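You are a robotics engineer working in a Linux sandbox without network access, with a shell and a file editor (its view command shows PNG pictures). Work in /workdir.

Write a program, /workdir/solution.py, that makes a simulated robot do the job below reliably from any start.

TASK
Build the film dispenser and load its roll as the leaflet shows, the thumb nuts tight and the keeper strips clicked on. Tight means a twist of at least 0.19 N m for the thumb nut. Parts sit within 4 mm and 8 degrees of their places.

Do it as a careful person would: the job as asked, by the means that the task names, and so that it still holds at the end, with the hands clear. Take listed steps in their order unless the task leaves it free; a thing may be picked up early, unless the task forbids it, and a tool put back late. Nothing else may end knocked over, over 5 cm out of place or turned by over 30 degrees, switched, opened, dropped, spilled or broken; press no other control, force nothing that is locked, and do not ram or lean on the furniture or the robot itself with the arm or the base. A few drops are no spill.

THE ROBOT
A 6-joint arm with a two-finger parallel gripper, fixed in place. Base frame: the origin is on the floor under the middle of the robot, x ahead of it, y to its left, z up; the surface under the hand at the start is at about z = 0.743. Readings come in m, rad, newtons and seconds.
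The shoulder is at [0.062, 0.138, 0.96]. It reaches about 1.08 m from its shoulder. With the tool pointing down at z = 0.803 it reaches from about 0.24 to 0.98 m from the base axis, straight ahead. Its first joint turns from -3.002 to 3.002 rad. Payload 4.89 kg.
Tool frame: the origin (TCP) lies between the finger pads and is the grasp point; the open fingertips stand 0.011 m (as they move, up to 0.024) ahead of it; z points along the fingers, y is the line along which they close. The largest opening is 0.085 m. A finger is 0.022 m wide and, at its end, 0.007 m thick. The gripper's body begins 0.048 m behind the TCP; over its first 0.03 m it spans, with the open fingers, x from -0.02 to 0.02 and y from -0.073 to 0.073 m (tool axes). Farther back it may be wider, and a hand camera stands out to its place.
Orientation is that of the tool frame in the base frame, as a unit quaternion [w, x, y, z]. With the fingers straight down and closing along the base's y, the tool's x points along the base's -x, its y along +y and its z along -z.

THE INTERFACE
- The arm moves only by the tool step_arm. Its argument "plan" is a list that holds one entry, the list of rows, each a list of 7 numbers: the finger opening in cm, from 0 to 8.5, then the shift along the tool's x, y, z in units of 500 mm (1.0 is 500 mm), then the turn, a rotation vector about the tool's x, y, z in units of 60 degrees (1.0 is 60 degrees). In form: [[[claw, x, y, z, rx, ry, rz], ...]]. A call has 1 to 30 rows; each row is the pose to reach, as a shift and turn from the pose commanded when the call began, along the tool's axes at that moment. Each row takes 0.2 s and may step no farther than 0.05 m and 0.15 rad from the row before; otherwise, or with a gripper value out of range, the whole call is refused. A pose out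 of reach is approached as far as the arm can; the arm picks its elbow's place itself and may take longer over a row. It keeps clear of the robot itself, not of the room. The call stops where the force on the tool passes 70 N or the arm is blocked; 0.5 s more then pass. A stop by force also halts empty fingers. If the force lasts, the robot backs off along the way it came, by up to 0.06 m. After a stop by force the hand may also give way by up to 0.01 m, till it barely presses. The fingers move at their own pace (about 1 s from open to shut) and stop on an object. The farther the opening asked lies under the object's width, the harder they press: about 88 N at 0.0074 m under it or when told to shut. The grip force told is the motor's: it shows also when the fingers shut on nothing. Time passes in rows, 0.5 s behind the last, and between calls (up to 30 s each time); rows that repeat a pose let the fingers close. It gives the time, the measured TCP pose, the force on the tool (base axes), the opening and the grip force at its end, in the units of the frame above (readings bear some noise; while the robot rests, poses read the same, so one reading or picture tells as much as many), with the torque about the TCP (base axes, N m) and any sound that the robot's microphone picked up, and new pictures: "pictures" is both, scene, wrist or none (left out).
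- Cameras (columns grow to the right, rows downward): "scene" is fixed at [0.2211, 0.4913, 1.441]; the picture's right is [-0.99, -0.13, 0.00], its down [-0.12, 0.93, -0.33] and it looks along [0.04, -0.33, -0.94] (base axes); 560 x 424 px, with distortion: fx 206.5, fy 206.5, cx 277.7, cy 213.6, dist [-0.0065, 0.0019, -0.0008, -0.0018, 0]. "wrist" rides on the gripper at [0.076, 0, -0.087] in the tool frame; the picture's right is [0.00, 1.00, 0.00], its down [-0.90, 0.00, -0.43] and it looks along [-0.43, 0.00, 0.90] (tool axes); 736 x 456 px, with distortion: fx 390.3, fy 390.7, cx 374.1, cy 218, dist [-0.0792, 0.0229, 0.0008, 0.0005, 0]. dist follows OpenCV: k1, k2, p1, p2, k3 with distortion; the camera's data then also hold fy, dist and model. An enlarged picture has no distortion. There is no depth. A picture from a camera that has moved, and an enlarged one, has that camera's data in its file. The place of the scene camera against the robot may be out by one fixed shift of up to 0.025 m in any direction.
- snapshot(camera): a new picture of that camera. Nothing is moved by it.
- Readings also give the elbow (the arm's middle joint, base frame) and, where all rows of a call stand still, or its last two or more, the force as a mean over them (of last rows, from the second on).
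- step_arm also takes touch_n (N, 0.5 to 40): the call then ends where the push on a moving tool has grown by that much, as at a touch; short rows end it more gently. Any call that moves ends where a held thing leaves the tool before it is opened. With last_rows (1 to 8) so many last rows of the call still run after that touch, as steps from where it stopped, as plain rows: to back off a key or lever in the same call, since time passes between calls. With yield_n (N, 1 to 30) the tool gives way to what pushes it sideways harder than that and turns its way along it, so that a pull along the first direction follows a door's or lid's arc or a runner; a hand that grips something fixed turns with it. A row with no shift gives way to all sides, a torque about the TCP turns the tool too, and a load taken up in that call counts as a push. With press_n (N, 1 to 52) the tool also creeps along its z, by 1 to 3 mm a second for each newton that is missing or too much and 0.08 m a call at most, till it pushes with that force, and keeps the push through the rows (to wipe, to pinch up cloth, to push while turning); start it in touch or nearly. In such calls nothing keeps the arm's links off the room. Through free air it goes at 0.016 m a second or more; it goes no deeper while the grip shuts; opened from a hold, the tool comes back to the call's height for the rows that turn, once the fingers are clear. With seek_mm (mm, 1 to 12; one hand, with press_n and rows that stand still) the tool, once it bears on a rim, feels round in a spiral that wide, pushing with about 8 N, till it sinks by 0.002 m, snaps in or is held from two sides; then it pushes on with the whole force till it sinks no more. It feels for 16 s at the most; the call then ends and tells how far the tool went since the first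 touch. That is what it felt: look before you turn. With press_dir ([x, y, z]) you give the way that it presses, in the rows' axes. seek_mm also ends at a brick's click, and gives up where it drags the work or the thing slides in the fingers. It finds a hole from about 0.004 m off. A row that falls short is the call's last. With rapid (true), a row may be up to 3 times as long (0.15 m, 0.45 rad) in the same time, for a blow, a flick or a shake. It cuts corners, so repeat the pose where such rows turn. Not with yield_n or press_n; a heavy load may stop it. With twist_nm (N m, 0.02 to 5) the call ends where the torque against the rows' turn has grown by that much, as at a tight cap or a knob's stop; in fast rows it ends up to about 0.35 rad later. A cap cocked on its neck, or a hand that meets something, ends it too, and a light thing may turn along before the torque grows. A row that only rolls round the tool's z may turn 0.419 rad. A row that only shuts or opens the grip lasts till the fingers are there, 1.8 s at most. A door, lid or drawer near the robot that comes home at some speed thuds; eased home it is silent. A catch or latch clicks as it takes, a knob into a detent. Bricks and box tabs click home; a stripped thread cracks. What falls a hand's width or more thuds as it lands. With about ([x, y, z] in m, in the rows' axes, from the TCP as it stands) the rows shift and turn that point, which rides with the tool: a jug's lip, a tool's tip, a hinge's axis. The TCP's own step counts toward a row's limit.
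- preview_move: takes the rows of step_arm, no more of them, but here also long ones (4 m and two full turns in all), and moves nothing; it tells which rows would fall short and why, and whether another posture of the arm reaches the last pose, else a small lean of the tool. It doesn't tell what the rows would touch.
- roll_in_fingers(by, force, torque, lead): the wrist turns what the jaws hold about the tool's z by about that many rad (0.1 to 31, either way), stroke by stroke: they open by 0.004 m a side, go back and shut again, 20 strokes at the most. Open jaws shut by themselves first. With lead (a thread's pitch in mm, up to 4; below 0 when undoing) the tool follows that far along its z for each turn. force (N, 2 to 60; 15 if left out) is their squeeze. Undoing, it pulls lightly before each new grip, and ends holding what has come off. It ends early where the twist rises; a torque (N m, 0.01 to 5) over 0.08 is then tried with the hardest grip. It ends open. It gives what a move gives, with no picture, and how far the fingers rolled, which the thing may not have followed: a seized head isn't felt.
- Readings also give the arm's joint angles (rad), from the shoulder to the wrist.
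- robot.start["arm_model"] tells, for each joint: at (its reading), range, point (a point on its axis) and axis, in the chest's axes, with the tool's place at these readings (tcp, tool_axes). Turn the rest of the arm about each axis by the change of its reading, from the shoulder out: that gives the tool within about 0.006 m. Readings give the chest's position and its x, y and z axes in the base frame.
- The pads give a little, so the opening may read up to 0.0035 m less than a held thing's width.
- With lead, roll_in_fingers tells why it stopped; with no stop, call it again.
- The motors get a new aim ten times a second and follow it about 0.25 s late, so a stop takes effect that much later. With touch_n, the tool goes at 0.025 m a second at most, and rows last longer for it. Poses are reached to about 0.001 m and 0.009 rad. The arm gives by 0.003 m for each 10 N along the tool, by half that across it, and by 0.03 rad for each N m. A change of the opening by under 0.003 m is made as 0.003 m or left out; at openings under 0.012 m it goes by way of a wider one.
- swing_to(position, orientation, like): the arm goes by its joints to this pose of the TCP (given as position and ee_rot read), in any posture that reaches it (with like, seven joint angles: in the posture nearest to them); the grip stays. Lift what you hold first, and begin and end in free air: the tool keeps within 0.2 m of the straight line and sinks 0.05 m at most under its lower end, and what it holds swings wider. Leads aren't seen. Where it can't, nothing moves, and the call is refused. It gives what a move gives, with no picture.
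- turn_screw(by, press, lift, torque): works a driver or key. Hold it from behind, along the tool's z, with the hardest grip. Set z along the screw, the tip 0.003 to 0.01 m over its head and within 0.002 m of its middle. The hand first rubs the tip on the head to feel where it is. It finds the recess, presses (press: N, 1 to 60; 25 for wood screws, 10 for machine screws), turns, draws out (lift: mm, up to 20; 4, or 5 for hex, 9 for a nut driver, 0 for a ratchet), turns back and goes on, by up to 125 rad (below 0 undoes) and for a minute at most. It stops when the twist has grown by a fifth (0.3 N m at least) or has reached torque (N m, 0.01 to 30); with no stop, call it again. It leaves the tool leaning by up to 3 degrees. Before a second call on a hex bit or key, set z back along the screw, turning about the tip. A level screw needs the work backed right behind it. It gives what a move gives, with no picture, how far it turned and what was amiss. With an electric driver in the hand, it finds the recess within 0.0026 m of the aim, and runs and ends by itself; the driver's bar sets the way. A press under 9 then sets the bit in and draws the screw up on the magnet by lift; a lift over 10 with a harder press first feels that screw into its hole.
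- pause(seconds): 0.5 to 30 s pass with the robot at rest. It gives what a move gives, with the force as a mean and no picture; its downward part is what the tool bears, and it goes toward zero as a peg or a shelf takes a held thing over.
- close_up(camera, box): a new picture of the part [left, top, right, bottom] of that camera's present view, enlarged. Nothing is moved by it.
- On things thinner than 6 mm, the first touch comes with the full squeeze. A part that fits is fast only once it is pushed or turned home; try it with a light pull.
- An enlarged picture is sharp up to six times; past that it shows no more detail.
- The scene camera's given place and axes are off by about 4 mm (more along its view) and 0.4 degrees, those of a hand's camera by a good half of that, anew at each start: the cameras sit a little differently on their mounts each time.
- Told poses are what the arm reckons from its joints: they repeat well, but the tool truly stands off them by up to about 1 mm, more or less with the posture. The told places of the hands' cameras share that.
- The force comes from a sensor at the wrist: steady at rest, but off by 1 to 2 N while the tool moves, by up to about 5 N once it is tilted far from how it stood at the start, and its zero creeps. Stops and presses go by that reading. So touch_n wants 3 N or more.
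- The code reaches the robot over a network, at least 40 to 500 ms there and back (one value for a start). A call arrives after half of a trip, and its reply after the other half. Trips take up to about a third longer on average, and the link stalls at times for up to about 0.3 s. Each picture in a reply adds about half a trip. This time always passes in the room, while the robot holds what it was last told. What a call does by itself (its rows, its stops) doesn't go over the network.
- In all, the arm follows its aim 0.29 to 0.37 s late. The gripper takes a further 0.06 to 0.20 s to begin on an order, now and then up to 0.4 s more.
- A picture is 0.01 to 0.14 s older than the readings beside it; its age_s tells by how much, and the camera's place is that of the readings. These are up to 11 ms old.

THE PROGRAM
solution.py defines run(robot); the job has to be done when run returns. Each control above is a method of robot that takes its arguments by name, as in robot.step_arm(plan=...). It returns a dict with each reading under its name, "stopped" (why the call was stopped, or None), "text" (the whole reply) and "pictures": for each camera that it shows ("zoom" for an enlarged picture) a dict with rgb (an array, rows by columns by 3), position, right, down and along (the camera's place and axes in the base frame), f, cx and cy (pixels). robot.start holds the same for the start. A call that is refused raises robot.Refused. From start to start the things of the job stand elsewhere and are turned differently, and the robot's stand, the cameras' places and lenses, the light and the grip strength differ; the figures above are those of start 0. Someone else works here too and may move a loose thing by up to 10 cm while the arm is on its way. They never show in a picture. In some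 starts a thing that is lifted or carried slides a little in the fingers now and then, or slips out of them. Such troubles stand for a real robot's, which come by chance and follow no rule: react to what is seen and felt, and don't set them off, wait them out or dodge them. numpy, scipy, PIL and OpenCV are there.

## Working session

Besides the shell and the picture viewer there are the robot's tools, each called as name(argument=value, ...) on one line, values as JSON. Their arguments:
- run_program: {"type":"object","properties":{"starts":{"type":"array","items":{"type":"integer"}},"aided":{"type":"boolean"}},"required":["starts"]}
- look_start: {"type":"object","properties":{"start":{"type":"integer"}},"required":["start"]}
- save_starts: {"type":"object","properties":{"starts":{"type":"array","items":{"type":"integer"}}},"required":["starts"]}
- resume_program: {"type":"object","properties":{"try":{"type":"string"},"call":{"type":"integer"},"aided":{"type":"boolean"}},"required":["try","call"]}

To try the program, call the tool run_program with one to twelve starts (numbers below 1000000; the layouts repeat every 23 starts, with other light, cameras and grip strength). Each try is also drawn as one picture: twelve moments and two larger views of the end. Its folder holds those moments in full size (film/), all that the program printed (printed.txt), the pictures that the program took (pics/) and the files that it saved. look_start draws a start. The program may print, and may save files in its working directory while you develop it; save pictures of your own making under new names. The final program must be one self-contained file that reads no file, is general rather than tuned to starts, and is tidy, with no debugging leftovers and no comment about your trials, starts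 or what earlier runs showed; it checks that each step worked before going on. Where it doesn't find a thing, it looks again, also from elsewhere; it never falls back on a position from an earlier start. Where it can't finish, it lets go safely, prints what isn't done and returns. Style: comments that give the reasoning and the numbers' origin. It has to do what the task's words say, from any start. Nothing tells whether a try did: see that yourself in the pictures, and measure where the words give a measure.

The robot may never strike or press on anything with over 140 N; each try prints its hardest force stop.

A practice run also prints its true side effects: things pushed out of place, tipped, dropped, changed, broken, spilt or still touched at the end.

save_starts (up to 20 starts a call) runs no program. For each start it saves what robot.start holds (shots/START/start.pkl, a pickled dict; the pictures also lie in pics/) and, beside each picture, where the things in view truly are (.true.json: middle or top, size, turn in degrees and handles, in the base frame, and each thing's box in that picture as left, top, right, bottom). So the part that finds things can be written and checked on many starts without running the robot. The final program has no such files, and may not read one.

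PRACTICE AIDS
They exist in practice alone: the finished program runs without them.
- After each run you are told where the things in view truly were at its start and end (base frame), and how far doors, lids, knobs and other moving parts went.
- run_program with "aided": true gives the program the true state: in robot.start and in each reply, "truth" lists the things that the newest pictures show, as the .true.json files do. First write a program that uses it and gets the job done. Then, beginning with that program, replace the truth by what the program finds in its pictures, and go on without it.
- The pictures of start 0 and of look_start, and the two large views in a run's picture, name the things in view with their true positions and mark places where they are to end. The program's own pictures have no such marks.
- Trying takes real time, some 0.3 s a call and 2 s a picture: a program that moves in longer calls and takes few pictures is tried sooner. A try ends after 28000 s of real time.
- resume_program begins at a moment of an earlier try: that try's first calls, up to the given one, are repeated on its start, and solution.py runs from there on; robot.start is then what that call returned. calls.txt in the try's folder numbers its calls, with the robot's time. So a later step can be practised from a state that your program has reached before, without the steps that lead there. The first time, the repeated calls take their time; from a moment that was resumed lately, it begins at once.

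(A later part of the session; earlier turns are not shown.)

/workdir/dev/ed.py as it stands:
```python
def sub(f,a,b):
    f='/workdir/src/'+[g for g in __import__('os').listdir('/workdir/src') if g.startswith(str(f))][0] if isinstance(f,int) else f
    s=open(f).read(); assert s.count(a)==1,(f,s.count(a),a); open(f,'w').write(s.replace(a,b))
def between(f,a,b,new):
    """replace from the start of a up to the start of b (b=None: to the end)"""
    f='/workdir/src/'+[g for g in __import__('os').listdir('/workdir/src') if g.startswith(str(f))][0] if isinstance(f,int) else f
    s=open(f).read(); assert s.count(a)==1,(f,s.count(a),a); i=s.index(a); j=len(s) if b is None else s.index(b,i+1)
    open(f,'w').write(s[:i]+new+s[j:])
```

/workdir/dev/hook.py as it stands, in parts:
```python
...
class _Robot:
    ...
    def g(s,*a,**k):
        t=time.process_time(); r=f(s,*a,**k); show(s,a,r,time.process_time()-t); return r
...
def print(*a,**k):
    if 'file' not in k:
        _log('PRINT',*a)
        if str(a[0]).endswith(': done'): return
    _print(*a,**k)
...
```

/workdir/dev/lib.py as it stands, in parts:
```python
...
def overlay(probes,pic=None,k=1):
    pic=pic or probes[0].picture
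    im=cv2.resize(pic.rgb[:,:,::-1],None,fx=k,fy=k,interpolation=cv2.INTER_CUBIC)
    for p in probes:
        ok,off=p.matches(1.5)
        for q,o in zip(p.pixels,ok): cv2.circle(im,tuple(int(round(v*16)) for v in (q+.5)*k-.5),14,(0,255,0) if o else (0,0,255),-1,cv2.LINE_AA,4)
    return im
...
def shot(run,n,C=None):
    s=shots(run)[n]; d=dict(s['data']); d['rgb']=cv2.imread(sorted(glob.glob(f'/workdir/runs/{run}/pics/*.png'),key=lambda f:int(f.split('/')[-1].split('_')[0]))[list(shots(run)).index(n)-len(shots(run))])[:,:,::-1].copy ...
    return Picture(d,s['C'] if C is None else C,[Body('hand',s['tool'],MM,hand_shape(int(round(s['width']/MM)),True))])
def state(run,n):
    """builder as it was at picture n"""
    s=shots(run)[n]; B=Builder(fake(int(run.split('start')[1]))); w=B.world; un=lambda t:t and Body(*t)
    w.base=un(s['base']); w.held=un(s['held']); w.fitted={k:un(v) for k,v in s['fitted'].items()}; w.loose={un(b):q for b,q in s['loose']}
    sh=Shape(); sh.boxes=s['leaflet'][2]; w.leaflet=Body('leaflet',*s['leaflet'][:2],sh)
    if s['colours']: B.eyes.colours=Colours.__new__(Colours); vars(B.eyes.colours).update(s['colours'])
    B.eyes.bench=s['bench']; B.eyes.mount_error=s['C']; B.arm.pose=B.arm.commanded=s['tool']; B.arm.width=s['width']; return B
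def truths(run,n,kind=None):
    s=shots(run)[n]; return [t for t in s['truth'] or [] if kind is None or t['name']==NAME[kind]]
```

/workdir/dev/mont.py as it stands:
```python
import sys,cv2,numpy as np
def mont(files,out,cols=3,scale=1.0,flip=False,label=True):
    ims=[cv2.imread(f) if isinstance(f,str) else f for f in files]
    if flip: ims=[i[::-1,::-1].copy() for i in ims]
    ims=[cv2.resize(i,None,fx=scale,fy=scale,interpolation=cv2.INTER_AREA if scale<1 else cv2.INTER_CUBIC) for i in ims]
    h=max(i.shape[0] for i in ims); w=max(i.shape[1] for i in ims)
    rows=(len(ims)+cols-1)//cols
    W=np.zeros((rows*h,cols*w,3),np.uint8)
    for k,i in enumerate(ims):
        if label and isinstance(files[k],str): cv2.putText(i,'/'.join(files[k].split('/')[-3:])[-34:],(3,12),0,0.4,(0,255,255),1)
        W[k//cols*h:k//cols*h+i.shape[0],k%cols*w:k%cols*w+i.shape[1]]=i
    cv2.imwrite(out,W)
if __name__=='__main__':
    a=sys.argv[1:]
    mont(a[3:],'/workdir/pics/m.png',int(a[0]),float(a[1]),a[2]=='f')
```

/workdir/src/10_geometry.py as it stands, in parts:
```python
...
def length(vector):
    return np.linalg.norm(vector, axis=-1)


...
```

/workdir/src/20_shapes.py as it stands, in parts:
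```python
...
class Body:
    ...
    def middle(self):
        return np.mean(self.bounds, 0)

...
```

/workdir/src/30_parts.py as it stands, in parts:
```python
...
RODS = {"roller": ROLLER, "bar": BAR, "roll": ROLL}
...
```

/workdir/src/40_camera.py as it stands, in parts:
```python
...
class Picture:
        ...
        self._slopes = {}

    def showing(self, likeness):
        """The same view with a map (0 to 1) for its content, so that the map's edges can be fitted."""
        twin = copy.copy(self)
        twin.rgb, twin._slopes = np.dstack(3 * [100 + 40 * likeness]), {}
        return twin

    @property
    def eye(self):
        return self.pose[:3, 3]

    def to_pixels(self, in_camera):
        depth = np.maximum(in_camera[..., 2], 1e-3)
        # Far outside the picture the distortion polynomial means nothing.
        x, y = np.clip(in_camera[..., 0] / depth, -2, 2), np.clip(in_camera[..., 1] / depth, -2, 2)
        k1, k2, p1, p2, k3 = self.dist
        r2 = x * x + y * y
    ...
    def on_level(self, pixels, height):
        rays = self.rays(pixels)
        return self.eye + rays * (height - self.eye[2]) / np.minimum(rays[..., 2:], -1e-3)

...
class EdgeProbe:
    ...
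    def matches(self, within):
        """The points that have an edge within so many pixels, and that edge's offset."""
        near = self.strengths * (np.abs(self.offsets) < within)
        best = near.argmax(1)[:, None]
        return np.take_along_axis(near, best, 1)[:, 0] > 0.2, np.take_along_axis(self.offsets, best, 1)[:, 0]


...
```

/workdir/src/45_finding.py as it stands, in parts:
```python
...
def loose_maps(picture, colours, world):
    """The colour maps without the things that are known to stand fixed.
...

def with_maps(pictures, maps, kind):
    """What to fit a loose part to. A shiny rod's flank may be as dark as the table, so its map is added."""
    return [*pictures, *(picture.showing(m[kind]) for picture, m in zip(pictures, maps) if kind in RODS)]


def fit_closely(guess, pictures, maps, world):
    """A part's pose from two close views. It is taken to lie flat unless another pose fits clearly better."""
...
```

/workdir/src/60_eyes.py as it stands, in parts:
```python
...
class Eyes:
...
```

```bash
cd /workdir; cat src/80_builder.py; cat dev/hook.py dev/lib.py dev/t3.py dev/mk.sh dev/lg.sh dev/ed.py
```

```text
# --------------------------------------------------------------------------
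# Building.
# --------------------------------------------------------------------------

class Builder:
    ATTEMPTS = 10

    def __init__(self, robot):
        self.robot, self.arm, self.world = robot, Arm(robot), World()
        self.pilot = Pilot(self.arm, self.world)
        self.eyes, self.planner = Eyes(robot, self.pilot), Planner(self.pilot)
        self.done, self.tight, self.failed_grips, self.grip = [], set(), [], None

    def build(self):
        self.persist("looking round", self.eyes.set_up)
        for step in STEPS:
            self.complete(step)
        # Later work may have disturbed earlier work.
        pictures = self.persist("checking", self.eyes.overview)
        for step in STEPS:
            if not any(self.eyes.sees_fitted(step, picture, True) for picture in pictures):
                self.done.remove(step)
                self.complete(step)

    def complete(self, step):
        self.failed_grips = []
        self.persist(step.name, functools.partial(self.do, step))
        self.done.append(step)
        print(f"{step.name}: done")

    def persist(self, name, action):
        lost = None
        for _ in range(self.ATTEMPTS):
            try:
                if lost:
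                    part, lost = lost, None
                    self.eyes.search(part.kind, part.middle)
                return action()
            except (Setback, self.robot.Refused) as setback:
                print(f"{name}: {setback}")
                lost = setback.part if isinstance(setback, Lost) else None
        raise Setback(f"{name}: giving up")

    def do(self, step):
        world = self.world
        if step.name not in world.fitted:
            self.bring(step)
        if step.kind == "nut" and step not in self.tight:
            self.screw_down(step)
            self.tight.add(step)
        picture = self.eyes.view(step.seat(world.base).middle, 0.25)
        if not self.eyes.locate_base(picture):
            self.eyes.find_base_again()
            raise Setback("the base has been moved")
        if not self.eyes.sees_fitted(step, picture):
            self.tight.discard(step)
            world.add(world.fitted.pop(step.name).moved(world.base.pose), 1.0)
            raise Setback("it doesn't seem to be in its place")

    def bring(self, step):
        """Gets a part into the step's seat, setting it down on the way if it needs another grip."""
        world = self.world
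        for _ in range(5):
            if world.held:
                self.set_down()
            part = self.eyes.inspect(self.choose(step))
            # A keeper counts only once its click has been heard.
            if step.holds(world.base, part) and step.kind != "keeper":
                return world.enter(step)
            if self.pick(part, step).fits:
                return self.place(step)
        raise Setback("no grip was found to fit it in")

    # ---- Taking and leaving parts ----

    def choose(self, step):
        """The part to take: one that has fallen on the base and is in the way, or else the easiest."""
        world = self.world
        if not world.likeliest(step.kind):
            self.eyes.search(step.kind, world.base.place)
        parts = world.likeliest(step.kind)
        if not parts:
            self.eyes.false_leads.clear()
            raise Setback(f"no {step.kind} was found")
        parts = [part for part in parts if clearance([part], [world.base], 0.06) < 0.06 and
                 world.floor(part.middle) > world.table] or parts
        grips = [grip for part in parts if (grip := self.planner.grip(part, step, self.failed_grips))]
        return min(grips, key=lambda grip: grip.cost).part if grips else parts[0]

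    def pick(self, part, step):
        arm, world, pilot = self.arm, self.world, self.pilot
        grip = self.grip = self.planner.grip(part, step, self.failed_grips)
        if not grip:
            raise Setback(f"the {part.kind} can't be reached")
        pilot.travel(drawn_back(grip.pose, 40 * MM), grip.opening)
        seen = self.eyes.last_look(part)
        goal = seen.pose @ inverse(part.pose) @ grip.pose
        self.failed_grips.append(goal)
        arm.settle(drawn_back(goal, 30 * MM))
        arm.tare()
        if arm.move(goal, touch_n=6) and length(arm.place - goal[:3, 3]) > 2 * MM:
            arm.move(drawn_back(goal, 40 * MM), speed=0.1)
            raise Setback("the fingers met something")
        arm.settle(goal)
        arm.set_opening(grip.width - HANDLING[part.kind].squeeze * MM)
        # The pads give, so the opening may read up to 3.5 mm less than the part's width.
        if not max(grip.width - 4.5 * MM, MM) < arm.width < grip.width + 2.5 * MM or arm.reply["gripper_force"] < 5:
            self.let_go(grip.opening)
            raise Setback(f"the fingers didn't get the {part.kind}")
        del world.loose[part]
        world.held, arm.held_width = in_hand(seen, goal), arm.width
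        pilot.leg(drawn_back(goal, 22 * MM), speed=0.06)
        self.failed_grips.pop()
        return grip

    def let_go(self, opening):
        arm = self.arm
        self.world.held = None
        arm.set_opening(opening)
        arm.move(drawn_back(arm.commanded, 45 * MM), speed=0.08, rest=1)

    def lower(self, goal):
        """Lowers the held part till it rests on something. Returns how far above goal that is."""
        arm = self.arm
        arm.tare()
        arm.move(raised(arm.commanded, goal[2, 3] - arm.place[2] - 6 * MM), speed=0.014, touch_n=4.5)
        self.pilot.check_hold()
        return arm.place[2] - goal[2, 3]

    def set_down(self):
        """Puts the held part on the table, to be taken anew."""
        arm, world = self.arm, self.world
        goal = self.planner.setting_down(arm.width)
        self.pilot.travel(raised(goal, 25 * MM))
        self.lower(goal)
        world.add(world.held.moved(goal), 0.9)
        self.let_go(arm.width + 12 * MM)

    # ---- Fitting parts ----

    def line_up(self, step):
        """Holds the part over its seat and measures both in one picture, so that the camera's errors cancel.

        Returns the tool's pose with the part seated, and the opening for letting go."""
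        arm, world, eyes = self.arm, self.world, self.eyes
        above = HANDLING[step.kind].rim * world.base.scale + 15 * MM
        measured, seat = False, step.seat(world.base)
        for _ in range(6):
            placing = self.planner.placing(step, world.held, self.grip.width)
            if not placing:
                raise Setback("it can't be fitted in this grip")
            goal = seat.pose @ placing[0]
            change = inverse(arm.pose) @ raised(goal, above)
            if measured and length(change[:3, 3]) < 4 * MM and length(rotation_vector(change)) < 0.04:
                return goal, placing[1]
            self.pilot.travel(raised(goal, above))
            picture = eyes.look()
            held = eyes.locate_held(picture)
            measured = eyes.locate_base(picture, [held])
            if not measured:
                eyes.find_base_again()
            seat = eyes.locate_seat(step, picture, held) if measured else step.seat(world.base)
        raise Setback("it could not be lined up")

    def place(self, step):
        arm, world, how = self.arm, self.world, HANDLING[step.kind]
        scale = world.base.scale
        for _ in range(3):
            goal, opening = self.line_up(step)
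            arm.settle(raised(goal, how.rim * scale + 4 * MM))
            arm.sounds.clear()
            short = self.lower(goal)
            if self.seat(step, goal, short):
                world.enter(step)
                self.let_go(opening)
                return
            self.pilot.leg(raised(goal, how.rim * scale + 15 * MM), speed=0.05)
        raise Setback("it didn't go into its place")

    def press(self, force, rows=4, **options):
        arm = self.arm
        reply = arm.rows([arm.commanded] * rows, press_n=force, press_dir=(-arm.commanded[2, :3]).tolist(), **options)
        self.pilot.check_hold()
        return reply

    def seat(self, step, goal, short):
        """Brings a part home from where it has touched down. Returns whether it went in."""
        arm, how, scale = self.arm, HANDLING[step.kind], self.world.base.scale
        if step.kind == "keeper":
            for force in (12, 26, 40, 52):
                self.press(force)
                if any("snap" in sound for sound in arm.sounds):
                    return True
            return False
        if step.kind == "roll":
            return short < 6 * MM
        found = how.rest * scale + min(6 * MM, 0.55 * (how.rim - how.rest) * scale)
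        if short > found:
            self.press(8, seek_mm=3)
        if step.kind in ("post", "dish"):
            self.press(14)
        return arm.place[2] - goal[2, 3] < found

    def screw_down(self, step):
        """Spins the nut down in a light grip, which slips before it could strip the thread, then tightens it."""
        arm, world = self.arm, self.world
        seat, stroke = step.seat(world.base), 5.2
        width = 2 * NUT.radius * seat.scale
        # At this height the fingers hold the knurl all the way down.
        pose = arm.pose_with(seat.place + (8 * seat.scale + fingertip(width)) * UP, -UP, -stroke / 2)
        self.pilot.travel(raised(pose, 30 * MM), width + 9 * MM)
        arm.tare()
        if arm.move(pose, touch_n=6):
            raise Setback("the fingers met something")
        arm.settle(pose)
        for count in range(18):
            if count < 2:
                arm.set_opening(width - 3 * MM)
            reply = arm.spin(stroke / 2 - arm.roll_of(arm.commanded), width - 3 * MM, twist_nm=0.12,
                             **({"press_n": 4} if count < 2 else {}))
            if reply["stopped"] or count > 10:
                arm.spin(-arm.roll_of(arm.commanded), width + 7 * MM)
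                reply = arm.note(self.robot.roll_in_fingers(by=2.0, force=15, lead=1.0, torque=0.35))
                arm.commanded, arm.opening = arm.pose, arm.width
                if "torque asked" in reply["text"]:
                    self.let_go(width + 9 * MM)
                    return
            arm.spin(-stroke / 2 - arm.roll_of(arm.commanded), width + 7 * MM)
        self.let_go(width + 9 * MM)
        raise Setback("it didn't get tight")

    def confirm(self, step):
        """Checks by eye that the part sits in its place."""
        world = self.world
        part = self.eyes.locate_fitted(step)
        if part is None:
            del world.fitted[step.name]
            raise Setback("it is not in its place")

    def stand_clear(self):
        if self.world.held:
            self.set_down()
        self.arm.move(drawn_back(self.arm.commanded, 0.02), speed=0.15)
        if self.world.base:
            self.eyes.view(self.world.base.middle, 0.4)


def run(robot):
    builder = Builder(robot)
    for action in (builder.build, builder.stand_clear):
        try:
            action()
        except (Setback, robot.Refused) as setback:
            print(setback)
    left = [step.name for step in STEPS if step not in builder.done]
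    print("Not done: " + ", ".join(left) if left else "The dispenser is built and loaded.")


# ---------------- dev hooks ----------------
import time,pickle,traceback,sys
np.set_printoptions(suppress=True,precision=1,linewidth=250)
_LOG=open('log.txt','w'); _T0=time.time(); _S=SimpleNamespace(n=0,clock=0,truth=None,pics=0,b=None)
def _log(*a): print(f'[{_S.n} {_S.clock:.0f}s]',*a,file=_LOG,flush=True)
_STD=('clock','position','ee_rot','force','moment','width','gripper_force','joint angles','elbow','chest position','chest axes','mean force',"joints allow a turn about the tool's z of")
_NAME={'base':'dispenser base','cheek':'side cheek','nut':'thumb nut','keeper':'keeper strip','post':'dish post','dish':'cup dish','roller':'cradle roller','bar':'guide bar','roll':'narrow film roll'}
class _Robot:
    def __init__(s,r): s.r=r; s.start=r.start; s.Refused=r.Refused
    def __getattr__(s,k):
        def f(**kw):
            _S.n+=1; r=getattr(s.r,k)(**kw); _S.clock=r.get('clock',_S.clock)
            if k in('snapshot','close_up'): _S.truth=r.get('truth'); return r
            extra=[l[:110] for l in r['text'].split('\n') if l.split(':')[0] not in _STD and l.strip()]
            opts={a:b for a,b in kw.items() if a not in('plan','press_dir')}
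            if extra or opts: _log('  ',k,opts,np.array(r['position'])*1000,'F',np.array(r['force']),'Mz',r['moment'][2],'w',r['width'],r['gripper_force'],extra)
            return r
        return f
def _err(b):
    T=[t for t in _S.truth or [] if t['name']==_NAME.get(b.kind)]
    if not T: return ''
    c=b.to_world(np.mean([np.vstack(skins_of(b.shape)).min(0),np.vstack(skins_of(b.shape)).max(0)],0))
    t=min(T,key=lambda t:length(c-t['centre'])); return f"err {(c-t['centre'])*1000} tilt {t['tilt']}"
_Fit=Fit.__init__
def _fit(s,body,pictures,spread,*a,**k):
    _Fit(s,body,pictures,spread,*a,**k)
    fr=sys._getframe(1)
    while fr.f_code.co_name.startswith('<'): fr=fr.f_back
    who=fr.f_code.co_name
    if who in('fit_lying',): return
    _log('  fit',who,body.kind,'%.2f/%.2f'%(s.support,s.presence),'n',sum(len(p.points) for p in s.probes),s.change*1000,_err(s.body),'pic',[getattr(p,'no',0) for p in pictures][:2])
    for p in s.probes:
        if hasattr(p.picture,'no') and p.picture.rgb.dtype==np.uint8:
            im=_S.ims.setdefault(p.picture.no,p.picture.rgb[:,:,::-1].copy())
            for q,o in zip(p.pixels,p.matches(1.5)[0]): cv2.circle(im,tuple(int(round(v*16)) for v in q),12,(0,255,0) if o else (0,0,255),-1,cv2.LINE_AA,4)
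            cv2.imwrite(f'o{p.picture.no:04d}.jpg',im)
    for k in list(_S.ims)[:-3]: del _S.ims[k]
_S.ims={}
Fit.__init__=_fit
def _wrap(cls,name,show):
    f=getattr(cls,name)
    def g(s,*a,**k):
        t=time.process_time(); r=f(s,*a,**k); show(s,a,r,time.process_time()-t); return r
    setattr(cls,name,g)
def _looked(s,a,r,t):
    r.no=_S.n; d={k:v for k,v in r.data.items() if k!='rgb'}; w=s.world
    pack=lambda b:b and (b.kind,b.pose,b.scale)
    _S.shots[r.no]=dict(data=d,tool=s.arm.pose,width=s.arm.width,C=s.mount_error,truth=_S.truth,base=pack(w.base),held=pack(w.held),fitted={k:pack(v) for k,v in w.fitted.items()},loose=[(pack(b),q) for b,q in w.loose.items()],leaflet=(w.leaflet.pose,w.leaflet.scale,w.leaflet.shape.boxes),colours=s.colours and vars(s.colours),bench=s.bench,held_width=s.arm.held_width,opening=s.arm.opening)
_S.shots={}
_wrap(Eyes,'look',_looked)
_wrap(Planner,'grip',lambda s,a,r,t:_log(' grip',a[0].kind,a[0].middle*1000,'r %.2f'%s.arm.radius(a[0].middle),r and 'cost %.1f fits %d lean %.0f roll %.1f open+%.0f'%(r.cost,r.fits,np.arccos(min(1,-r.pose[2,2]))/DEG,s.arm.roll_of(r.pose),(r.opening-r.width)*1000),'t %.1f'%t))
_wrap(Builder,'lower',lambda s,a,r,t:_log(' lower short %.1f'%(r*1000)))
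_wrap(Eyes,'set_up',lambda s,a,r,t:_log('SETUP scale %.4f'%(s.world.base.scale*1000),s.world.base.place*1000,' '.join(sorted(b.kind+('' if upright(b) else 'L')+'%.0f'%(100*q) for b,q in s.world.loose.items())),'cpu %.0f'%t))
_print=print
def print(*a,**k):
    if 'file' not in k:
        _log('PRINT',*a)
        if str(a[0]).endswith(': done'): return
    _print(*a,**k)
_run=run
def run(robot):
    try: _run(_Robot(robot))
    except Exception: _log(traceback.format_exc()); _print(traceback.format_exc()[-600:])
    pickle.dump(_S.shots,open('shots.pkl','wb'))
    _print('calls',_S.n,'clock',_S.clock,'wall %.0f cpu %.0f'%(time.time()-_T0,time.process_time()))
import itertools,functools,cv2,numpy as np,pickle,glob,sys,time
from types import SimpleNamespace
from scipy.spatial.transform import Rotation
import copy
from scipy.spatial import cKDTree
from scipy.optimize import least_squares
sys.path.insert(0,'/workdir/dev')
from mont import mont
np.set_printoptions(suppress=True,precision=3,linewidth=200)
PIXEL_ORIGIN=0.5
for f in sorted(glob.glob('/workdir/src/*.py')): exec(compile(open(f).read(),f,'exec'))
def overlay(probes,pic=None,k=1):
    pic=pic or probes[0].picture
    im=cv2.resize(pic.rgb[:,:,::-1],None,fx=k,fy=k,interpolation=cv2.INTER_CUBIC)
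    for p in probes:
        ok,off=p.matches(1.5)
        for q,o in zip(p.pixels,ok): cv2.circle(im,tuple(int(round(v*16)) for v in (q+.5)*k-.5),14,(0,255,0) if o else (0,0,255),-1,cv2.LINE_AA,4)
    return im
load=lambda f:pickle.load(open(f,'rb'))
MOUNT=make_pose([0.0770,-0.0003,-0.0862],np.column_stack([[0,1,0],[-0.9027,0,-0.4302],[-0.4302,0,0.9027]]))
def finger_shape(w):
    s=Shape(); s.boxes=hand_shape(w).boxes[:10]; return s
def wpic(f,C=np.eye(4),w=85):
    d=load(f); p=Picture(d,C); p.hand=[Body('hand',p.told@inverse(MOUNT),MM,finger_shape(w))]; p.data=d; return p

def log_of(st):
    L=load(glob.glob(f'/workdir/runs/02[45]_start{st}/log.pkl')[0]); out=[]
    for tag,d,pose,T in L:
        if tag!='touch': d=dict(d); d['rgb']=cv2.imdecode(d['rgb'],1)
        out.append((tag,d,pose,T))
    return out
STARTS=[115,116,117,119,120,121,123,124,125,128,130,134,136,137]
NAME={'base':'dispenser base','cheek':'side cheek','nut':'thumb nut','keeper':'keeper strip','post':'dish post','dish':'cup dish','roller':'cradle roller','bar':'guide bar','roll':'narrow film roll'}
KIND={v:k for k,v in NAME.items()}
def true_body(kind,t,S):
    z=t['centre'][2] if kind in RODS else t['foot_top_z'][0]
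    return Body(kind,shift(*t['centre'][:2],z)@turn(z=(t['yaw']-(90 if kind in('cheek','keeper') else 0))*DEG),S)
def P(l,C=np.eye(4)): return Picture(l[1],C,[Body('hand',l[2],MM,hand_shape(85,True))])
def world_of(st):
    L=log_of(st); bp,S,C=load('/workdir/dev/cal.pkl')[st]; T={}
    for l in L:
        if l[0]!='touch':
            for t in l[3] or []:
                if t['name'] in KIND and t['name']!='dispenser base': T[t['name'],round(t['centre'][0],2),round(t['centre'][1],2)]=t
    parts=[]
    for t in T.values():
        b=true_body(KIND[t['name']],t,S); b.truth=t
        if not any(o.kind==b.kind and length(o.place-b.place)<0.008 for o in parts): parts.append(b)
    return L,Body('base',bp,S),C,parts


def fake(st): return SimpleNamespace(start=load(f'/workdir/shots/{st%23}/start.pkl'),Refused=KeyError)
@functools.lru_cache(None)
def shots(run): return load(f'/workdir/runs/{run}/shots.pkl')
def shot(run,n,C=None):
    s=shots(run)[n]; d=dict(s['data']); d['rgb']=cv2.imread(sorted(glob.glob(f'/workdir/runs/{run}/pics/*.png'),key=lambda f:int(f.split('/')[-1].split('_')[0]))[list(shots(run)).index(n)-len(shots(run))])[:,:,::-1].copy()
    return Picture(d,s['C'] if C is None else C,[Body('hand',s['tool'],MM,hand_shape(int(round(s['width']/MM)),True))])
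def state(run,n):
    """builder as it was at picture n"""
    s=shots(run)[n]; B=Builder(fake(int(run.split('start')[1]))); w=B.world; un=lambda t:t and Body(*t)
    w.base=un(s['base']); w.held=un(s['held']); w.fitted={k:un(v) for k,v in s['fitted'].items()}; w.loose={un(b):q for b,q in s['loose']}
    sh=Shape(); sh.boxes=s['leaflet'][2]; w.leaflet=Body('leaflet',*s['leaflet'][:2],sh)
    if s['colours']: B.eyes.colours=Colours.__new__(Colours); vars(B.eyes.colours).update(s['colours'])
    B.eyes.bench=s['bench']; B.eyes.mount_error=s['C']; B.arm.pose=B.arm.commanded=s['tool']; B.arm.width=s['width']; return B
def truths(run,n,kind=None):
    s=shots(run)[n]; return [t for t in s['truth'] or [] if kind is None or t['name']==NAME[kind]]
exec(open('/workdir/dev/lib.py').read())
import re
# replay survey + all inspections
for run in sys.argv[1:]:
    log=open(f'/workdir/runs/{run}/log.txt').read(); n0=int(re.search(r'\[(\d+) \d+s\] SETUP',log)[1])
    B=state(run,min(n for n in shots(run) if n>n0)); w=B.world; w.loose={}; t=time.time()
    pics=[shot(run,n,B.eyes.mount_error) for n,s in shots(run).items() if n<n0 and s['bench'] is not None and 'dist' in s['data'] and np.any(s['data']['dist'])]
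    outline=w.outline=spot_table(pics,B.eyes.colours,w.base.place)
    for p in pics: B.eyes.take_stock(p)
    print(run,len(pics),'%.0fs'%(time.time()-t),w.all_found(*LIES),' '.join(sorted(b.kind+('' if upright(b) else 'L')+'%.0f'%(100*q) for b,q in w.loose.items())))
    out=[]; t=time.time()
    for kind,a,b in list(dict.fromkeys(re.findall(r'fit_closely (\w+) .*pic \[(\d+), (\d+)\]',log)))[:16]:
        B=state(run,int(a)); w=B.world; w.outline=outline; ps=[shot(run,int(a)),shot(run,int(b))]; B.eyes.two_views=lambda p:ps
        c=ps[0].on_level(ps[0].to_pixels(Eyes.AIM),w.table+.01); g=min([p for p in w.loose if p.kind==kind],key=lambda p:length(p.middle-c))
        keep=[]; fc=fit_closely
        def fit_closely(*a,fc=fc): keep.append(fc(*a)); return keep[-1]
        try: B.eyes.inspect(g); ok=''
        except Setback: ok='X'
        fit_closely=fc; f=keep[0]; e=min((f.body.middle-t['centre'] for t in truths(run,int(b),kind)),key=length,default=np.ones(3))*1000
        out.append(f"{kind}{ok}{'' if upright(f.body) else 'L'} {f.support*100:.0f}/{f.presence*100:.0f}"+(f' {length(e[:2]):.1f},{e[2]:.1f}' if length(e)>1.6 else ''))
    print('   %.0fs'%(time.time()-t),'; '.join(out))
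cd /workdir; cat src/*.py dev/hook.py $1 > solution.py; python3 -m py_compile solution.py
# usage: lg.sh run_start from to [grep]
awk -v a=$2 -v b=$3 '{n=substr($1,2)+0; if(n>=a&&n<=b)print}' /workdir/runs/$1/log.txt | grep -E "${4:-.}" | sed -E 's/ +/ /g; s/\[ /[/g; s/ \]/]/g; s/stopped in row/stop/; s/: the force on the tool changed.*/ touch/; s/: the torque grew.*/ twist/; s/ [0-9]+s\]/]/; s/step_arm //; s/-?0\. /0 /g' | cut -c1-${W:-170}
def sub(f,a,b):
    f='/workdir/src/'+[g for g in __import__('os').listdir('/workdir/src') if g.startswith(str(f))][0] if isinstance(f,int) else f
    s=open(f).read(); assert s.count(a)==1,(f,s.count(a),a); open(f,'w').write(s.replace(a,b))
def between(f,a,b,new):
    """replace from the start of a up to the start of b (b=None: to the end)"""
    f='/workdir/src/'+[g for g in __import__('os').listdir('/workdir/src') if g.startswith(str(f))][0] if isinstance(f,int) else f
    s=open(f).read(); assert s.count(a)==1,(f,s.count(a),a); i=s.index(a); j=len(s) if b is None else s.index(b,i+1)
    open(f,'w').write(s[:i]+new+s[j:])
```

```bash
cd /workdir; cat > dev/t4.py <<'EOF'
exec(open('/workdir/dev/lib.py').read())
import re
run=sys.argv[1]; kind=sys.argv[2]; idx=int(sys.argv[3])
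log=open(f'/workdir/runs/{run}/log.txt').read()
L=[x for x in dict.fromkeys(re.findall(r'fit_closely (\w+) .*pic \[(\d+), (\d+)\]',log)) if x[0]==kind]
_,a,b=L[idx]; B=state(run,int(a)); w=B.world; ps=[shot(run,int(a)),shot(run,int(b))]
c=ps[0].on_level(ps[0].to_pixels(Eyes.AIM),w.table+.01); g=min([p for p in w.loose if p.kind==kind],key=lambda p:length(p.middle-c))
maps=[loose_maps(p,B.eyes.colours,w) for p in ps]
f=fit_closely(g,ps,maps,w); print(f.support,f.presence,[ (round(p.matches(1.2)[0].mean(),2),round(p.matches(2.5)[0].mean(),2)) for p in f.probes], f.probes[0].pixel)
ims=[]
for p in f.probes:
    pic=copy.copy(p.picture)
    if pic.rgb.dtype!=np.uint8: pic.rgb=((pic.rgb-100)*6).astype(np.uint8)
    im=overlay([p],pic,3); lo=(p.pixels.min(0)-20).clip(0).astype(int)*3; hi=(p.pixels.max(0)+20).astype(int)*3
    im=im[lo[1]:hi[1],lo[0]:hi[0]]
    if im.shape[0]>im.shape[1]: im=np.rot90(im).copy()
    ims.append(im)
H=max(i.shape[0] for i in ims); W=max(i.shape[1] for i in ims)
ims=[cv2.copyMakeBorder(i,0,H-i.shape[0],0,W-i.shape[1],0) for i in ims]
cv2.imwrite('pics/m.png',np.vstack([np.hstack(ims[k:k+2]) for k in range(0,len(ims),2)]))
EOF
python3 dev/t4.py 027_start5 bar 0
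```

```text
0.5466101694915254 0.5995762711864406 [(np.float64(0.42), np.float64(0.5)), (np.float64(0.04), np.float64(0.15)), (np.float64(0.87), np.float64(0.88)), (np.float64(0.86), np.float64(0.87))] 0.0007755541463043607
```

View /workdir/pics/m.png

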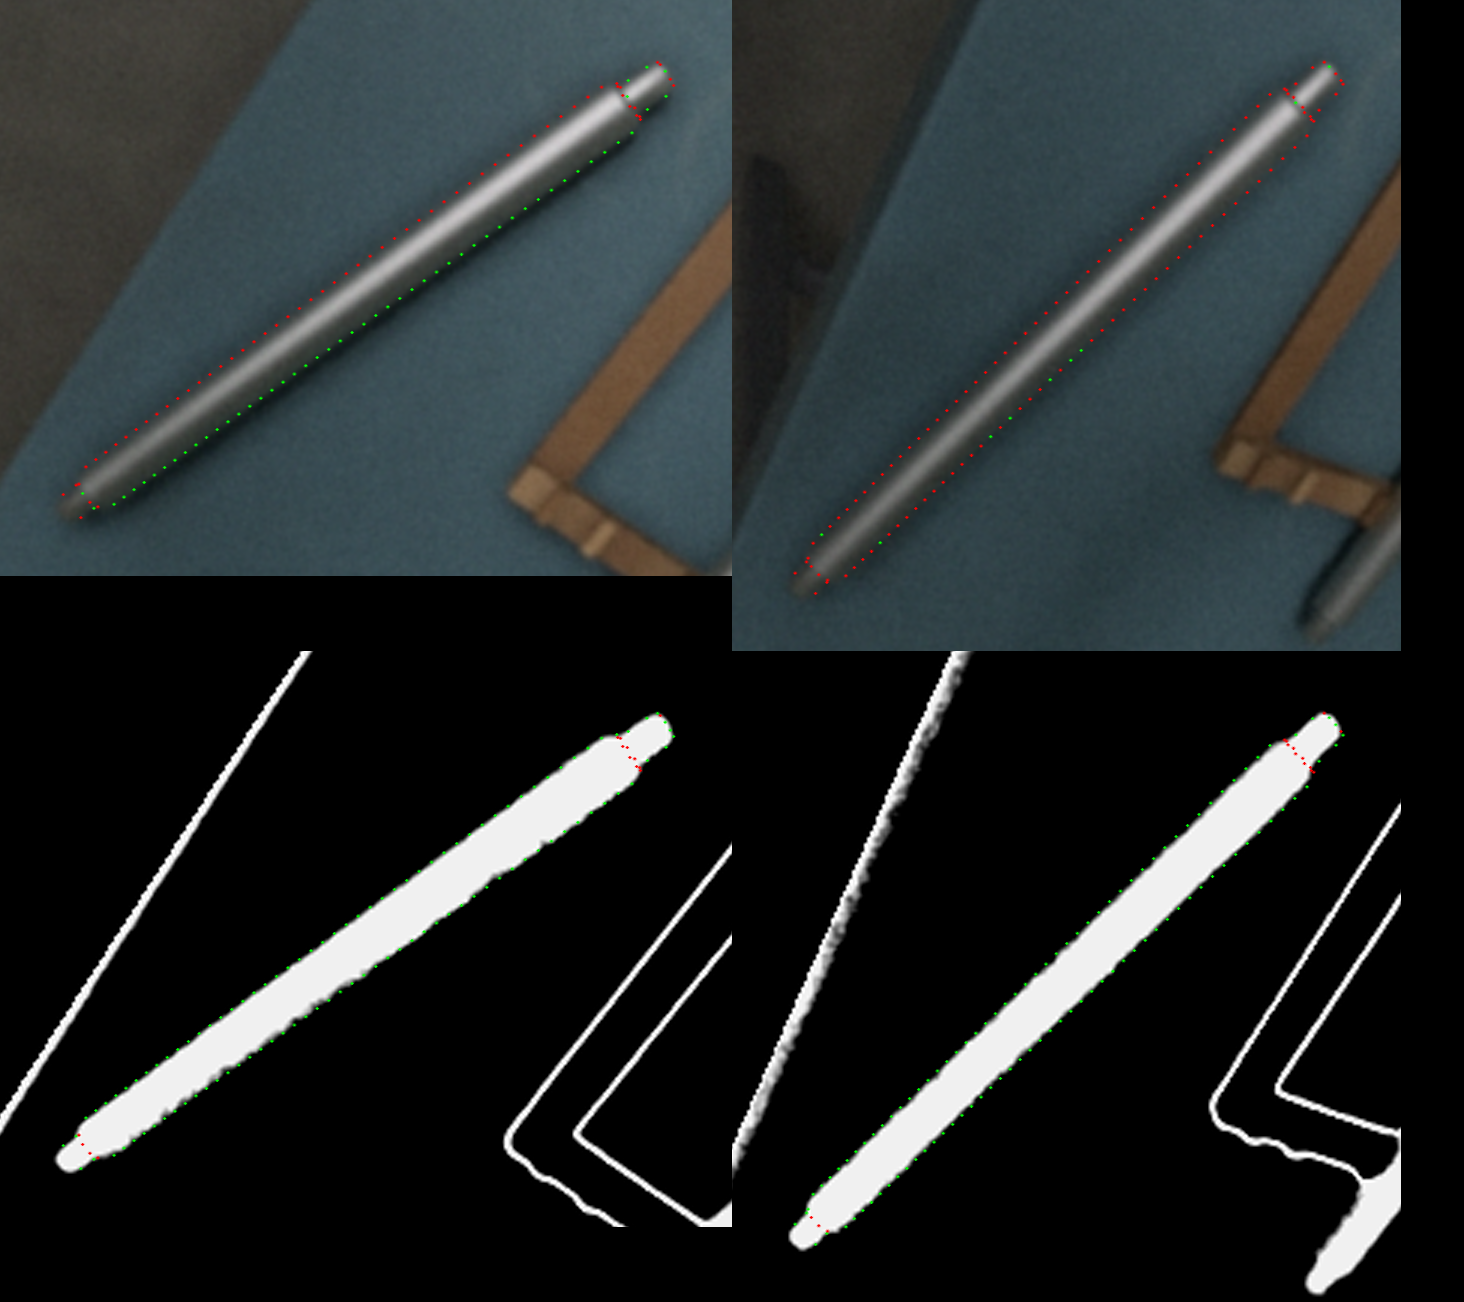

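```bash
cd /workdir; cat > /tmp/e.py <<'EOF'
exec(open('/workdir/dev/ed.py').read())
between(40,'    def showing(self, likeness):','    @property\n    def eye','''    def with_map(self, likeness):
        """The picture with a map (0 to 1) as a fourth colour, so that the map's edges count too."""
        twin = copy.copy(self)
        twin.rgb, twin._slopes = np.dstack([self.rgb, 100 + 60 * likeness]), {}
        return twin

''')
between(45,'def with_maps(','def fit_closely','''def with_maps(pictures, maps, kind):
    """What to fit a loose part to. A shiny rod's flank may be as dark as the table, so its map is added."""
    return [picture.with_map(m[kind]) if kind in RODS else picture for picture, m in zip(pictures, maps)]


''')
sub('/workdir/dev/hook.py',"if hasattr(p.picture,'no') and p.picture.rgb.dtype==np.uint8:\n            im=_S.ims.setdefault(p.picture.no,p.picture.rgb[:,:,::-1].copy())","if hasattr(p.picture,'no'):\n            im=_S.ims.setdefault(p.picture.no,p.picture.rgb[:,:,2::-1].astype(np.uint8).copy())")
sub('/workdir/dev/t4.py',"pic.rgb=((pic.rgb-100)*6).astype(np.uint8)","pic.rgb=pic.rgb[:,:,:3].astype(np.uint8)")
EOF
python3 /tmp/e.py; (python3 dev/t3.py 027_start5 027_start12 027_start9 027_start4 > /tmp/a.txt 2>&1 &  python3 dev/t3.py 027_start10 027_start7 027_start13 027_start11 > /tmp/b.txt 2>&1; wait); cat /tmp/a.txt /tmp/b.txt
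```

```text
027_start5 12 30s True bar11 bar11 bar13 bar55 bar57 cheek13 cheek15 cheek49 cheek55 dish61 keeper56 keeper78 nut65 nut67 nut68 nut72 post58 roll13 roll18 roll45 roller72 roller75
   44s cheek 75/81; cheek 75/82; cheek 73/79; cheek 74/82; nut 88/97; nut 85/91; nut 83/96; nut 83/96; roller 84/86; roller 80/83 1.7,-0.3; roller 81/83; bar 72/81 4.0,2.8; bar 73/76; bar 74/80 3.7,3.4; bar 73/76; bar 71/80 3.6,3.7
027_start12 12 22s False bar11 bar55 bar59 cheek13 cheek17 cheek59 cheek59 dish62 keeper80 keeper80 nut77 nut79 nut82 nut82 post47 roll18 roller67 roller67
   33s cheek 81/85; cheek 85/86; nut 92/95; nut 92/94; nut 89/96; nut 91/96; roller 88/89; roller 85/86; bar 73/81 2.6,1.5; barX 59/66 12.2,-7.7; barX 64/68 7.2,-7.8; barX 63/68 7.2,-7.8; barX 66/72 6.6,-15.1; barX 62/66 7.2,-7.8; barX 61/68 6.9,-7.5; barX 64/70 7.1,-7.5
027_start9 12 21s True bar12 bar24 bar56 bar57 cheek23 cheek50 cheek58 dish64 keeper79 keeper80 nut64 nut67 nut67 nut68 post59 roll55 roller65 roller67
   25s cheek 85/88; cheek 82/87; nut 94/96; nut 92/97; nut 94/98; nut 95/98; roller 87/90 0.8,1.7; roller 84/88 0.7,1.9; roller 86/90 0.6,2.0; bar 76/80; bar 59/78 4.0,-0.5; bar 63/78 3.2,6.2; bar 64/78 3.3,5.7; bar 59/76 4.1,1.7
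027_start4 12 26s True bar16 bar50 bar53 cheek18 cheek58 cheek61 dish72 keeper74 keeper77 nut71 nut71 nut72 nut73 post11 post75 roll16 roll65 roller70 roller70
   31s cheek 84/89; cheek 86/87; nut 95/98; nut 95/98; nut 89/94; nut 95/97; roller 85/89; roller 87/89; bar 76/79; bar 74/78; keeper 99/99; keeper 100/100; roll 87/97; post 85/94 1.1,-1.2; dish 95/98
027_start10 12 26s True bar12 bar17 bar59 bar59 cheek18 cheek55 cheek60 dish66 keeper76 keeper78 nut72 nut75 nut79 nut80 post12 post61 roll52 roller75 roller75
   44s cheek 83/87; cheek 86/93 1.8,0.5; cheek 84/88 1.5,-0.9; cheek 84/89; nut 93/98; nut 96/98; nut 92/97 1.2,1.1; nut 89/91; roller 87/89; roller 88/88 1.6,0.9; bar 74/83; bar 76/83 2.9,1.9; keeper 98/98; keeper 100/100; roll 88/95; post 88/95
027_start7 12 32s True bar11 bar52 bar62 cheek17 cheek56 cheek65 dish59 keeper13 keeper16 keeper70 keeper73 nut72 nut74 nut78 nut82 post11 post11 post17 post59 roll68 roller63 roller65
   40s cheek 75/87; cheek 80/84; nut 93/95; nut 89/94; nut 88/94; nut 88/93; nut 89/92; roller 82/87; roller 84/88; bar 72/83 2.9,3.3; bar 71/78; keeper 99/99; keeper 99/99; roll 84/96; post 76/88; dish 94/98
027_start13 12 25s True bar60 bar65 cheek12 cheek53 cheek57 dish64 keeper75 keeper83 nut12 nut72 nut75 nut75 nut75 post14 post15 post15 post16 post16 post59 roll13 roll59 roller69 roller80
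   33s cheek 84/85; cheek 89/92; cheek 85/87; cheek 85/87; cheek 84/87; cheek 83/89; nut 94/97; nut 94/98; nut 97/97; nut 93/97; roller 85/86; roller 89/90; bar 63/79 3.0,-12.0; bar 67/79 4.9,-12.9; keeper 98/98; keeper 98/98
027_start11 12 23s True bar56 bar60 cheek21 cheek51 cheek54 dish59 keeper80 keeper81 nut76 nut78 nut78 nut79 post12 post56 roll14 roll62 roller64 roller65
   22s cheek 76/81; cheek 78/82; nut 90/96; nut 84/92; nut 82/95; nut 88/96; roller 86/90 2.0,0.5; roller 84/88 2.3,0.0; bar 68/76 3.4,-14.4; bar 57/66 13.6,-8.5; keeper 99/99; keeper 98/98; keeper 99/99; roll 83/90 1.3,2.0; post 94/98 1.6,-0.8; dish 92/98 1.8,0.6
```

```bash
cd /workdir; cat > dev/t4.py <<'EOF'
exec(open('/workdir/dev/lib.py').read())
import re
kind=sys.argv[1]; ims=[]
for arg in sys.argv[2:]:
    run,idx=arg.split(':'); idx=int(idx)
    log=open(f'/workdir/runs/{run}/log.txt').read()
    L=[x for x in dict.fromkeys(re.findall(r'fit_closely (\w+) .*pic \[(\d+), (\d+)\]',log)) if x[0]==kind]
    _,a,b=L[idx]; B=state(run,int(a)); w=B.world; ps=[shot(run,int(a)),shot(run,int(b))]
    c=ps[0].on_level(ps[0].to_pixels(Eyes.AIM),w.table+.01); g=min([p for p in w.loose if p.kind==kind],key=lambda p:length(p.middle-c))
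    maps=[loose_maps(p,B.eyes.colours,w) for p in ps]
    f=fit_closely(g,ps,maps,w); t=min(truths(run,int(b),kind),key=lambda t:length(f.body.middle-t['centre']))
    print(arg,f.support,f.presence,(f.body.middle-t['centre'])*1000,'true h',(t['centre'][2]-w.table)*1000,t['tilt'],'guess h',(g.middle[2]-w.table)*1000)
    for p,m in zip(f.probes,maps):
      for mode in (0,1):
        pic=copy.copy(p.picture); pic.rgb=(np.dstack(3*[m[kind]*200]) if mode else pic.rgb[:,:,:3]).astype(np.uint8)
        im=overlay([p],pic,2); lo=(p.pixels.min(0)-20).clip(0).astype(int)*2; hi=(p.pixels.max(0)+20).astype(int)*2
        im=im[lo[1]:hi[1],lo[0]:hi[0]]
        if im.shape[0]<im.shape[1]: im=np.rot90(im).copy()
        ims.append(im)
H=max(i.shape[0] for i in ims); W=max(i.shape[1] for i in ims)
ims=[cv2.copyMakeBorder(i,0,H-i.shape[0],0,W-i.shape[1],0) for i in ims]
cv2.imwrite('pics/m.png',np.vstack([np.hstack(ims[k:k+4]) for k in range(0,len(ims),4)]))
EOF
python3 dev/t4.py bar 027_start13:0 027_start12:1
```

```text
027_start13:0 0.5990783410138248 0.7373271889400922 [  0.801  -8.932 -14.063] true h 16.82518658496235 0 guess h 7.81245105519679
027_start12:1 0.6467889908256881 0.7110091743119266 [ 9.93  -0.933 -7.616] true h 14.689947477984022 0 guess h 10.181166285804677
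```

View /workdir/pics/m.png

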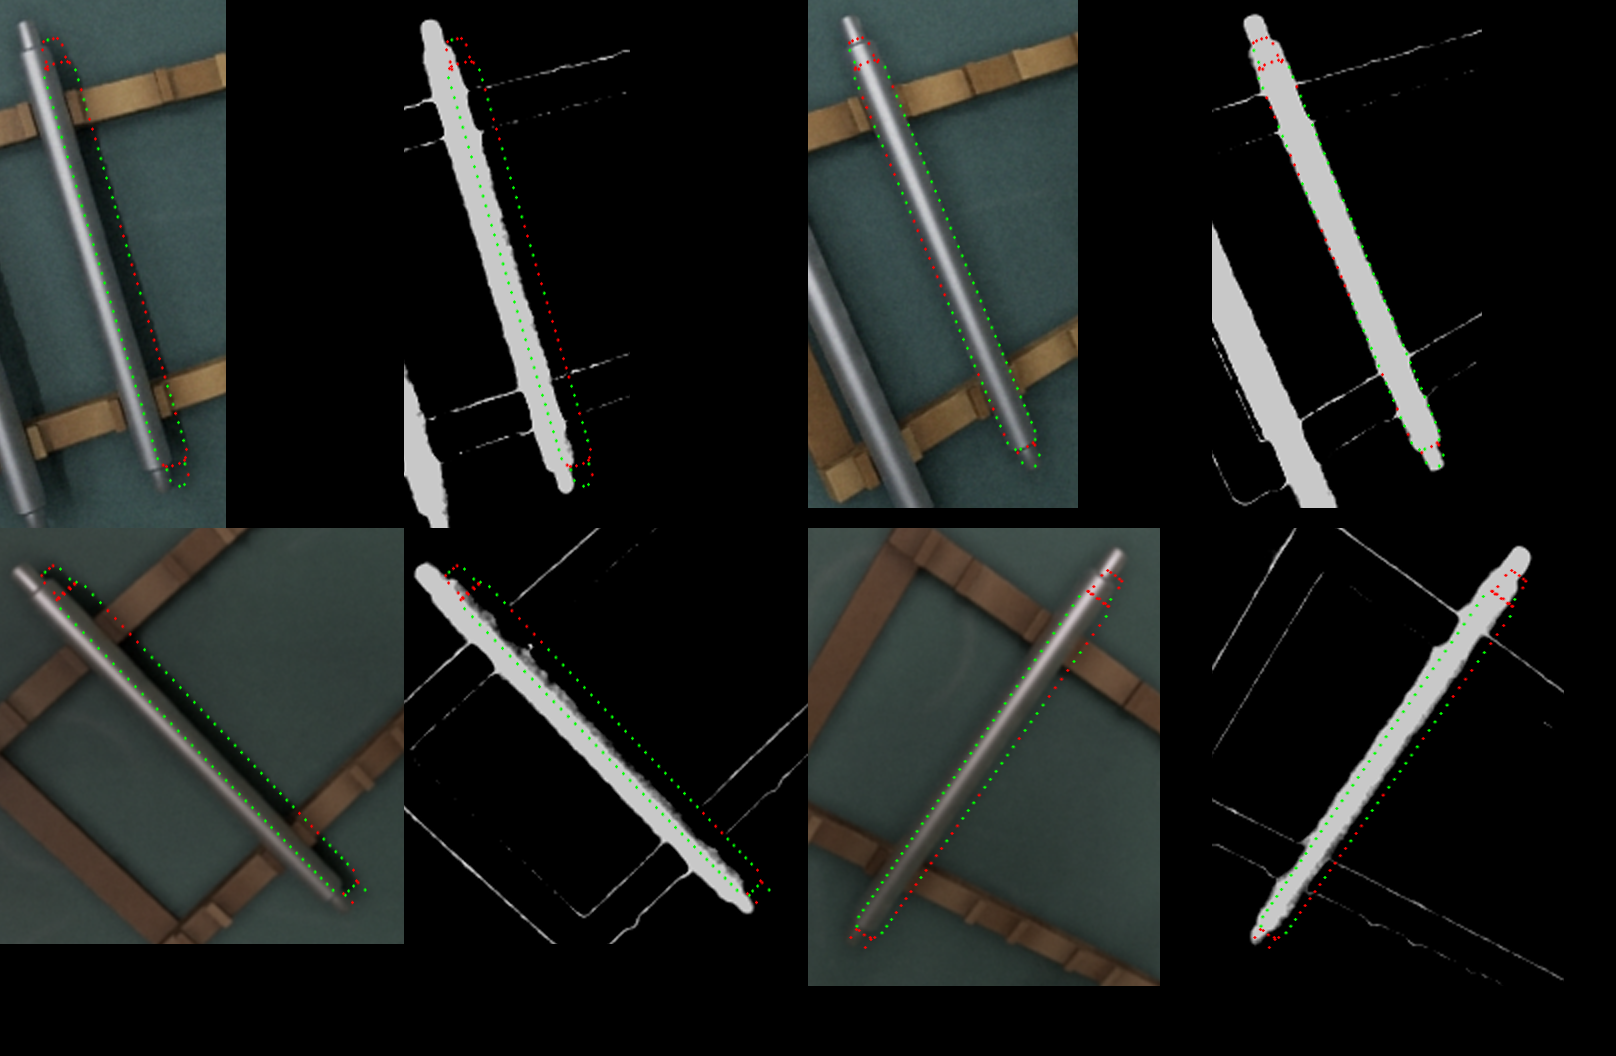

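```bash
cd /workdir; cat > /tmp/e.py <<'EOF'
exec(open('/workdir/dev/ed.py').read())
between(40,'    def with_map(self, likeness):','    @property\n    def eye','''    def showing(self, *layers):
        """The same view with these layers for its colours."""
        twin = copy.copy(self)
        twin.rgb, twin._slopes = np.dstack(layers), {}
        return twin

''')
between(45,'def with_maps(','def fit_closely','''def with_maps(pictures, maps, kind):
    """What to fit a loose part to.

    A shiny rod's flank may be as dark as the table, while its gloss and its shadow have strong edges.
    So its colour map is used too: as a fourth colour, and by itself."""
    if kind not in RODS:
        return pictures
    layers = [100 + 60 * m[kind] for m in maps]
    return [view for picture, layer in zip(pictures, layers)
            for view in (picture.showing(picture.rgb, layer), picture.showing(layer, layer))]


''')
EOF
python3 /tmp/e.py; (python3 dev/t3.py 027_start5 027_start12 027_start9 027_start4 > /tmp/a.txt 2>&1 &  python3 dev/t3.py 027_start10 027_start7 027_start13 027_start11 > /tmp/b.txt 2>&1; wait); cat /tmp/a.txt /tmp/b.txt
```

```text
027_start5 12 28s True bar11 bar11 bar13 bar54 bar56 cheek13 cheek15 cheek49 cheek55 dish61 keeper56 keeper78 nut65 nut67 nut68 nut72 post58 roll13 roll18 roll41 roller71 roller72
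   41s cheek 75/81; cheek 75/82; cheek 73/79; cheek 74/82; nut 88/97; nut 85/91; nut 83/96; nut 83/96; roller 72/82; roller 75/82; roller 75/81; bar 66/69; bar 76/80; bar 66/71; bar 75/78; bar 66/70
027_start12 12 20s False bar11 bar53 bar60 cheek13 cheek17 cheek59 cheek59 dish62 keeper80 keeper80 nut77 nut79 nut82 nut82 post47 roll18 roller62 roller65
   32s cheek 81/85; cheek 85/86; nut 92/95; nut 92/94; nut 89/96; nut 91/96; roller 74/80; roller 73/84 1.1,1.3; bar 53/67; bar 55/69; bar 54/73; bar 53/69; bar 55/69; bar 57/73; bar 54/71; bar 56/73
027_start9 12 22s True bar12 bar24 bar54 bar59 cheek23 cheek50 cheek58 dish64 keeper79 keeper80 nut64 nut67 nut67 nut68 post59 roll56 roller62 roller63
   27s cheek 85/88; cheek 82/87; nut 94/96; nut 92/97; nut 94/98; nut 95/98; roller 75/84 0.7,2.0; roller 75/88 0.7,2.1; roller 76/88 0.6,2.1; bar 70/77 6.0,1.2; bar 63/70 1.7,1.1; bar 54/64; bar 54/63 0.9,1.3; barX 52/56 1.2,4.1
027_start4 12 30s True bar16 bar53 bar56 cheek18 cheek58 cheek61 dish72 keeper74 keeper77 nut71 nut71 nut72 nut73 post11 post75 roll16 roll64 roller68 roller69
   33s cheek 84/89; cheek 86/87; nut 95/98; nut 95/98; nut 89/94; nut 95/97; roller 74/87; roller 81/88; bar 80/82; bar 77/80; keeper 99/99; keeper 100/100; roll 84/95; post 85/94 1.1,-1.2; dish 95/98
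027_start10 12 23s False bar12 bar17 bar24 bar61 cheek18 cheek55 cheek60 dish66 keeper76 keeper78 nut72 nut75 nut79 nut80 post12 post61 roll51 roller70 roller73
   39s cheek 83/87; cheek 86/93 1.8,0.5; cheek 84/88 1.5,-0.9; cheek 84/89; nut 93/98; nut 96/98; nut 92/97 1.2,1.1; nut 89/91; roller 79/87; roller 83/87 1.6,0.9; bar 79/81; bar 78/80; keeper 98/98; keeper 100/100; roll 78/84 1.5,1.0; post 88/95
027_start7 12 24s True bar11 bar51 bar61 cheek17 cheek56 cheek65 dish59 keeper13 keeper16 keeper70 keeper73 nut72 nut74 nut78 nut82 post11 post11 post17 post59 roll63 roller61 roller63
   38s cheek 75/87; cheek 80/84; nut 93/95; nut 89/94; nut 88/94; nut 88/93; nut 89/92; roller 75/86; roller 78/84; bar 59/78; bar 74/82; keeper 99/99; keeper 99/99; roll 82/93; post 76/88; dish 94/98
027_start13 12 28s True bar64 bar68 cheek12 cheek53 cheek57 dish64 keeper75 keeper83 nut12 nut72 nut75 nut75 nut75 post14 post15 post15 post16 post16 post59 roll13 roll59 roller67 roller76
   34s cheek 84/85; cheek 89/92; cheek 85/87; cheek 85/87; cheek 84/87; cheek 83/89; nut 94/97; nut 94/98; nut 97/97; nut 93/97; roller 76/81; roller 88/89; bar 78/83; bar 72/84; keeper 98/98; keeper 98/98
027_start11 12 27s True bar55 bar62 cheek21 cheek51 cheek54 dish59 keeper80 keeper81 nut76 nut78 nut78 nut79 post12 post56 roll14 roll57 roller61 roller63
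   28s cheek 76/81; cheek 78/82; nut 90/96; nut 84/92; nut 82/95; nut 88/96; roller 76/87 2.0,0.6; roller 80/88 2.3,0.0; bar 69/81 1.8,-1.6; bar 67/74; keeper 99/99; keeper 98/98; keeper 99/99; roll 83/88 1.1,2.6; post 94/98 1.6,-0.8; dish 92/98 1.8,0.6
```

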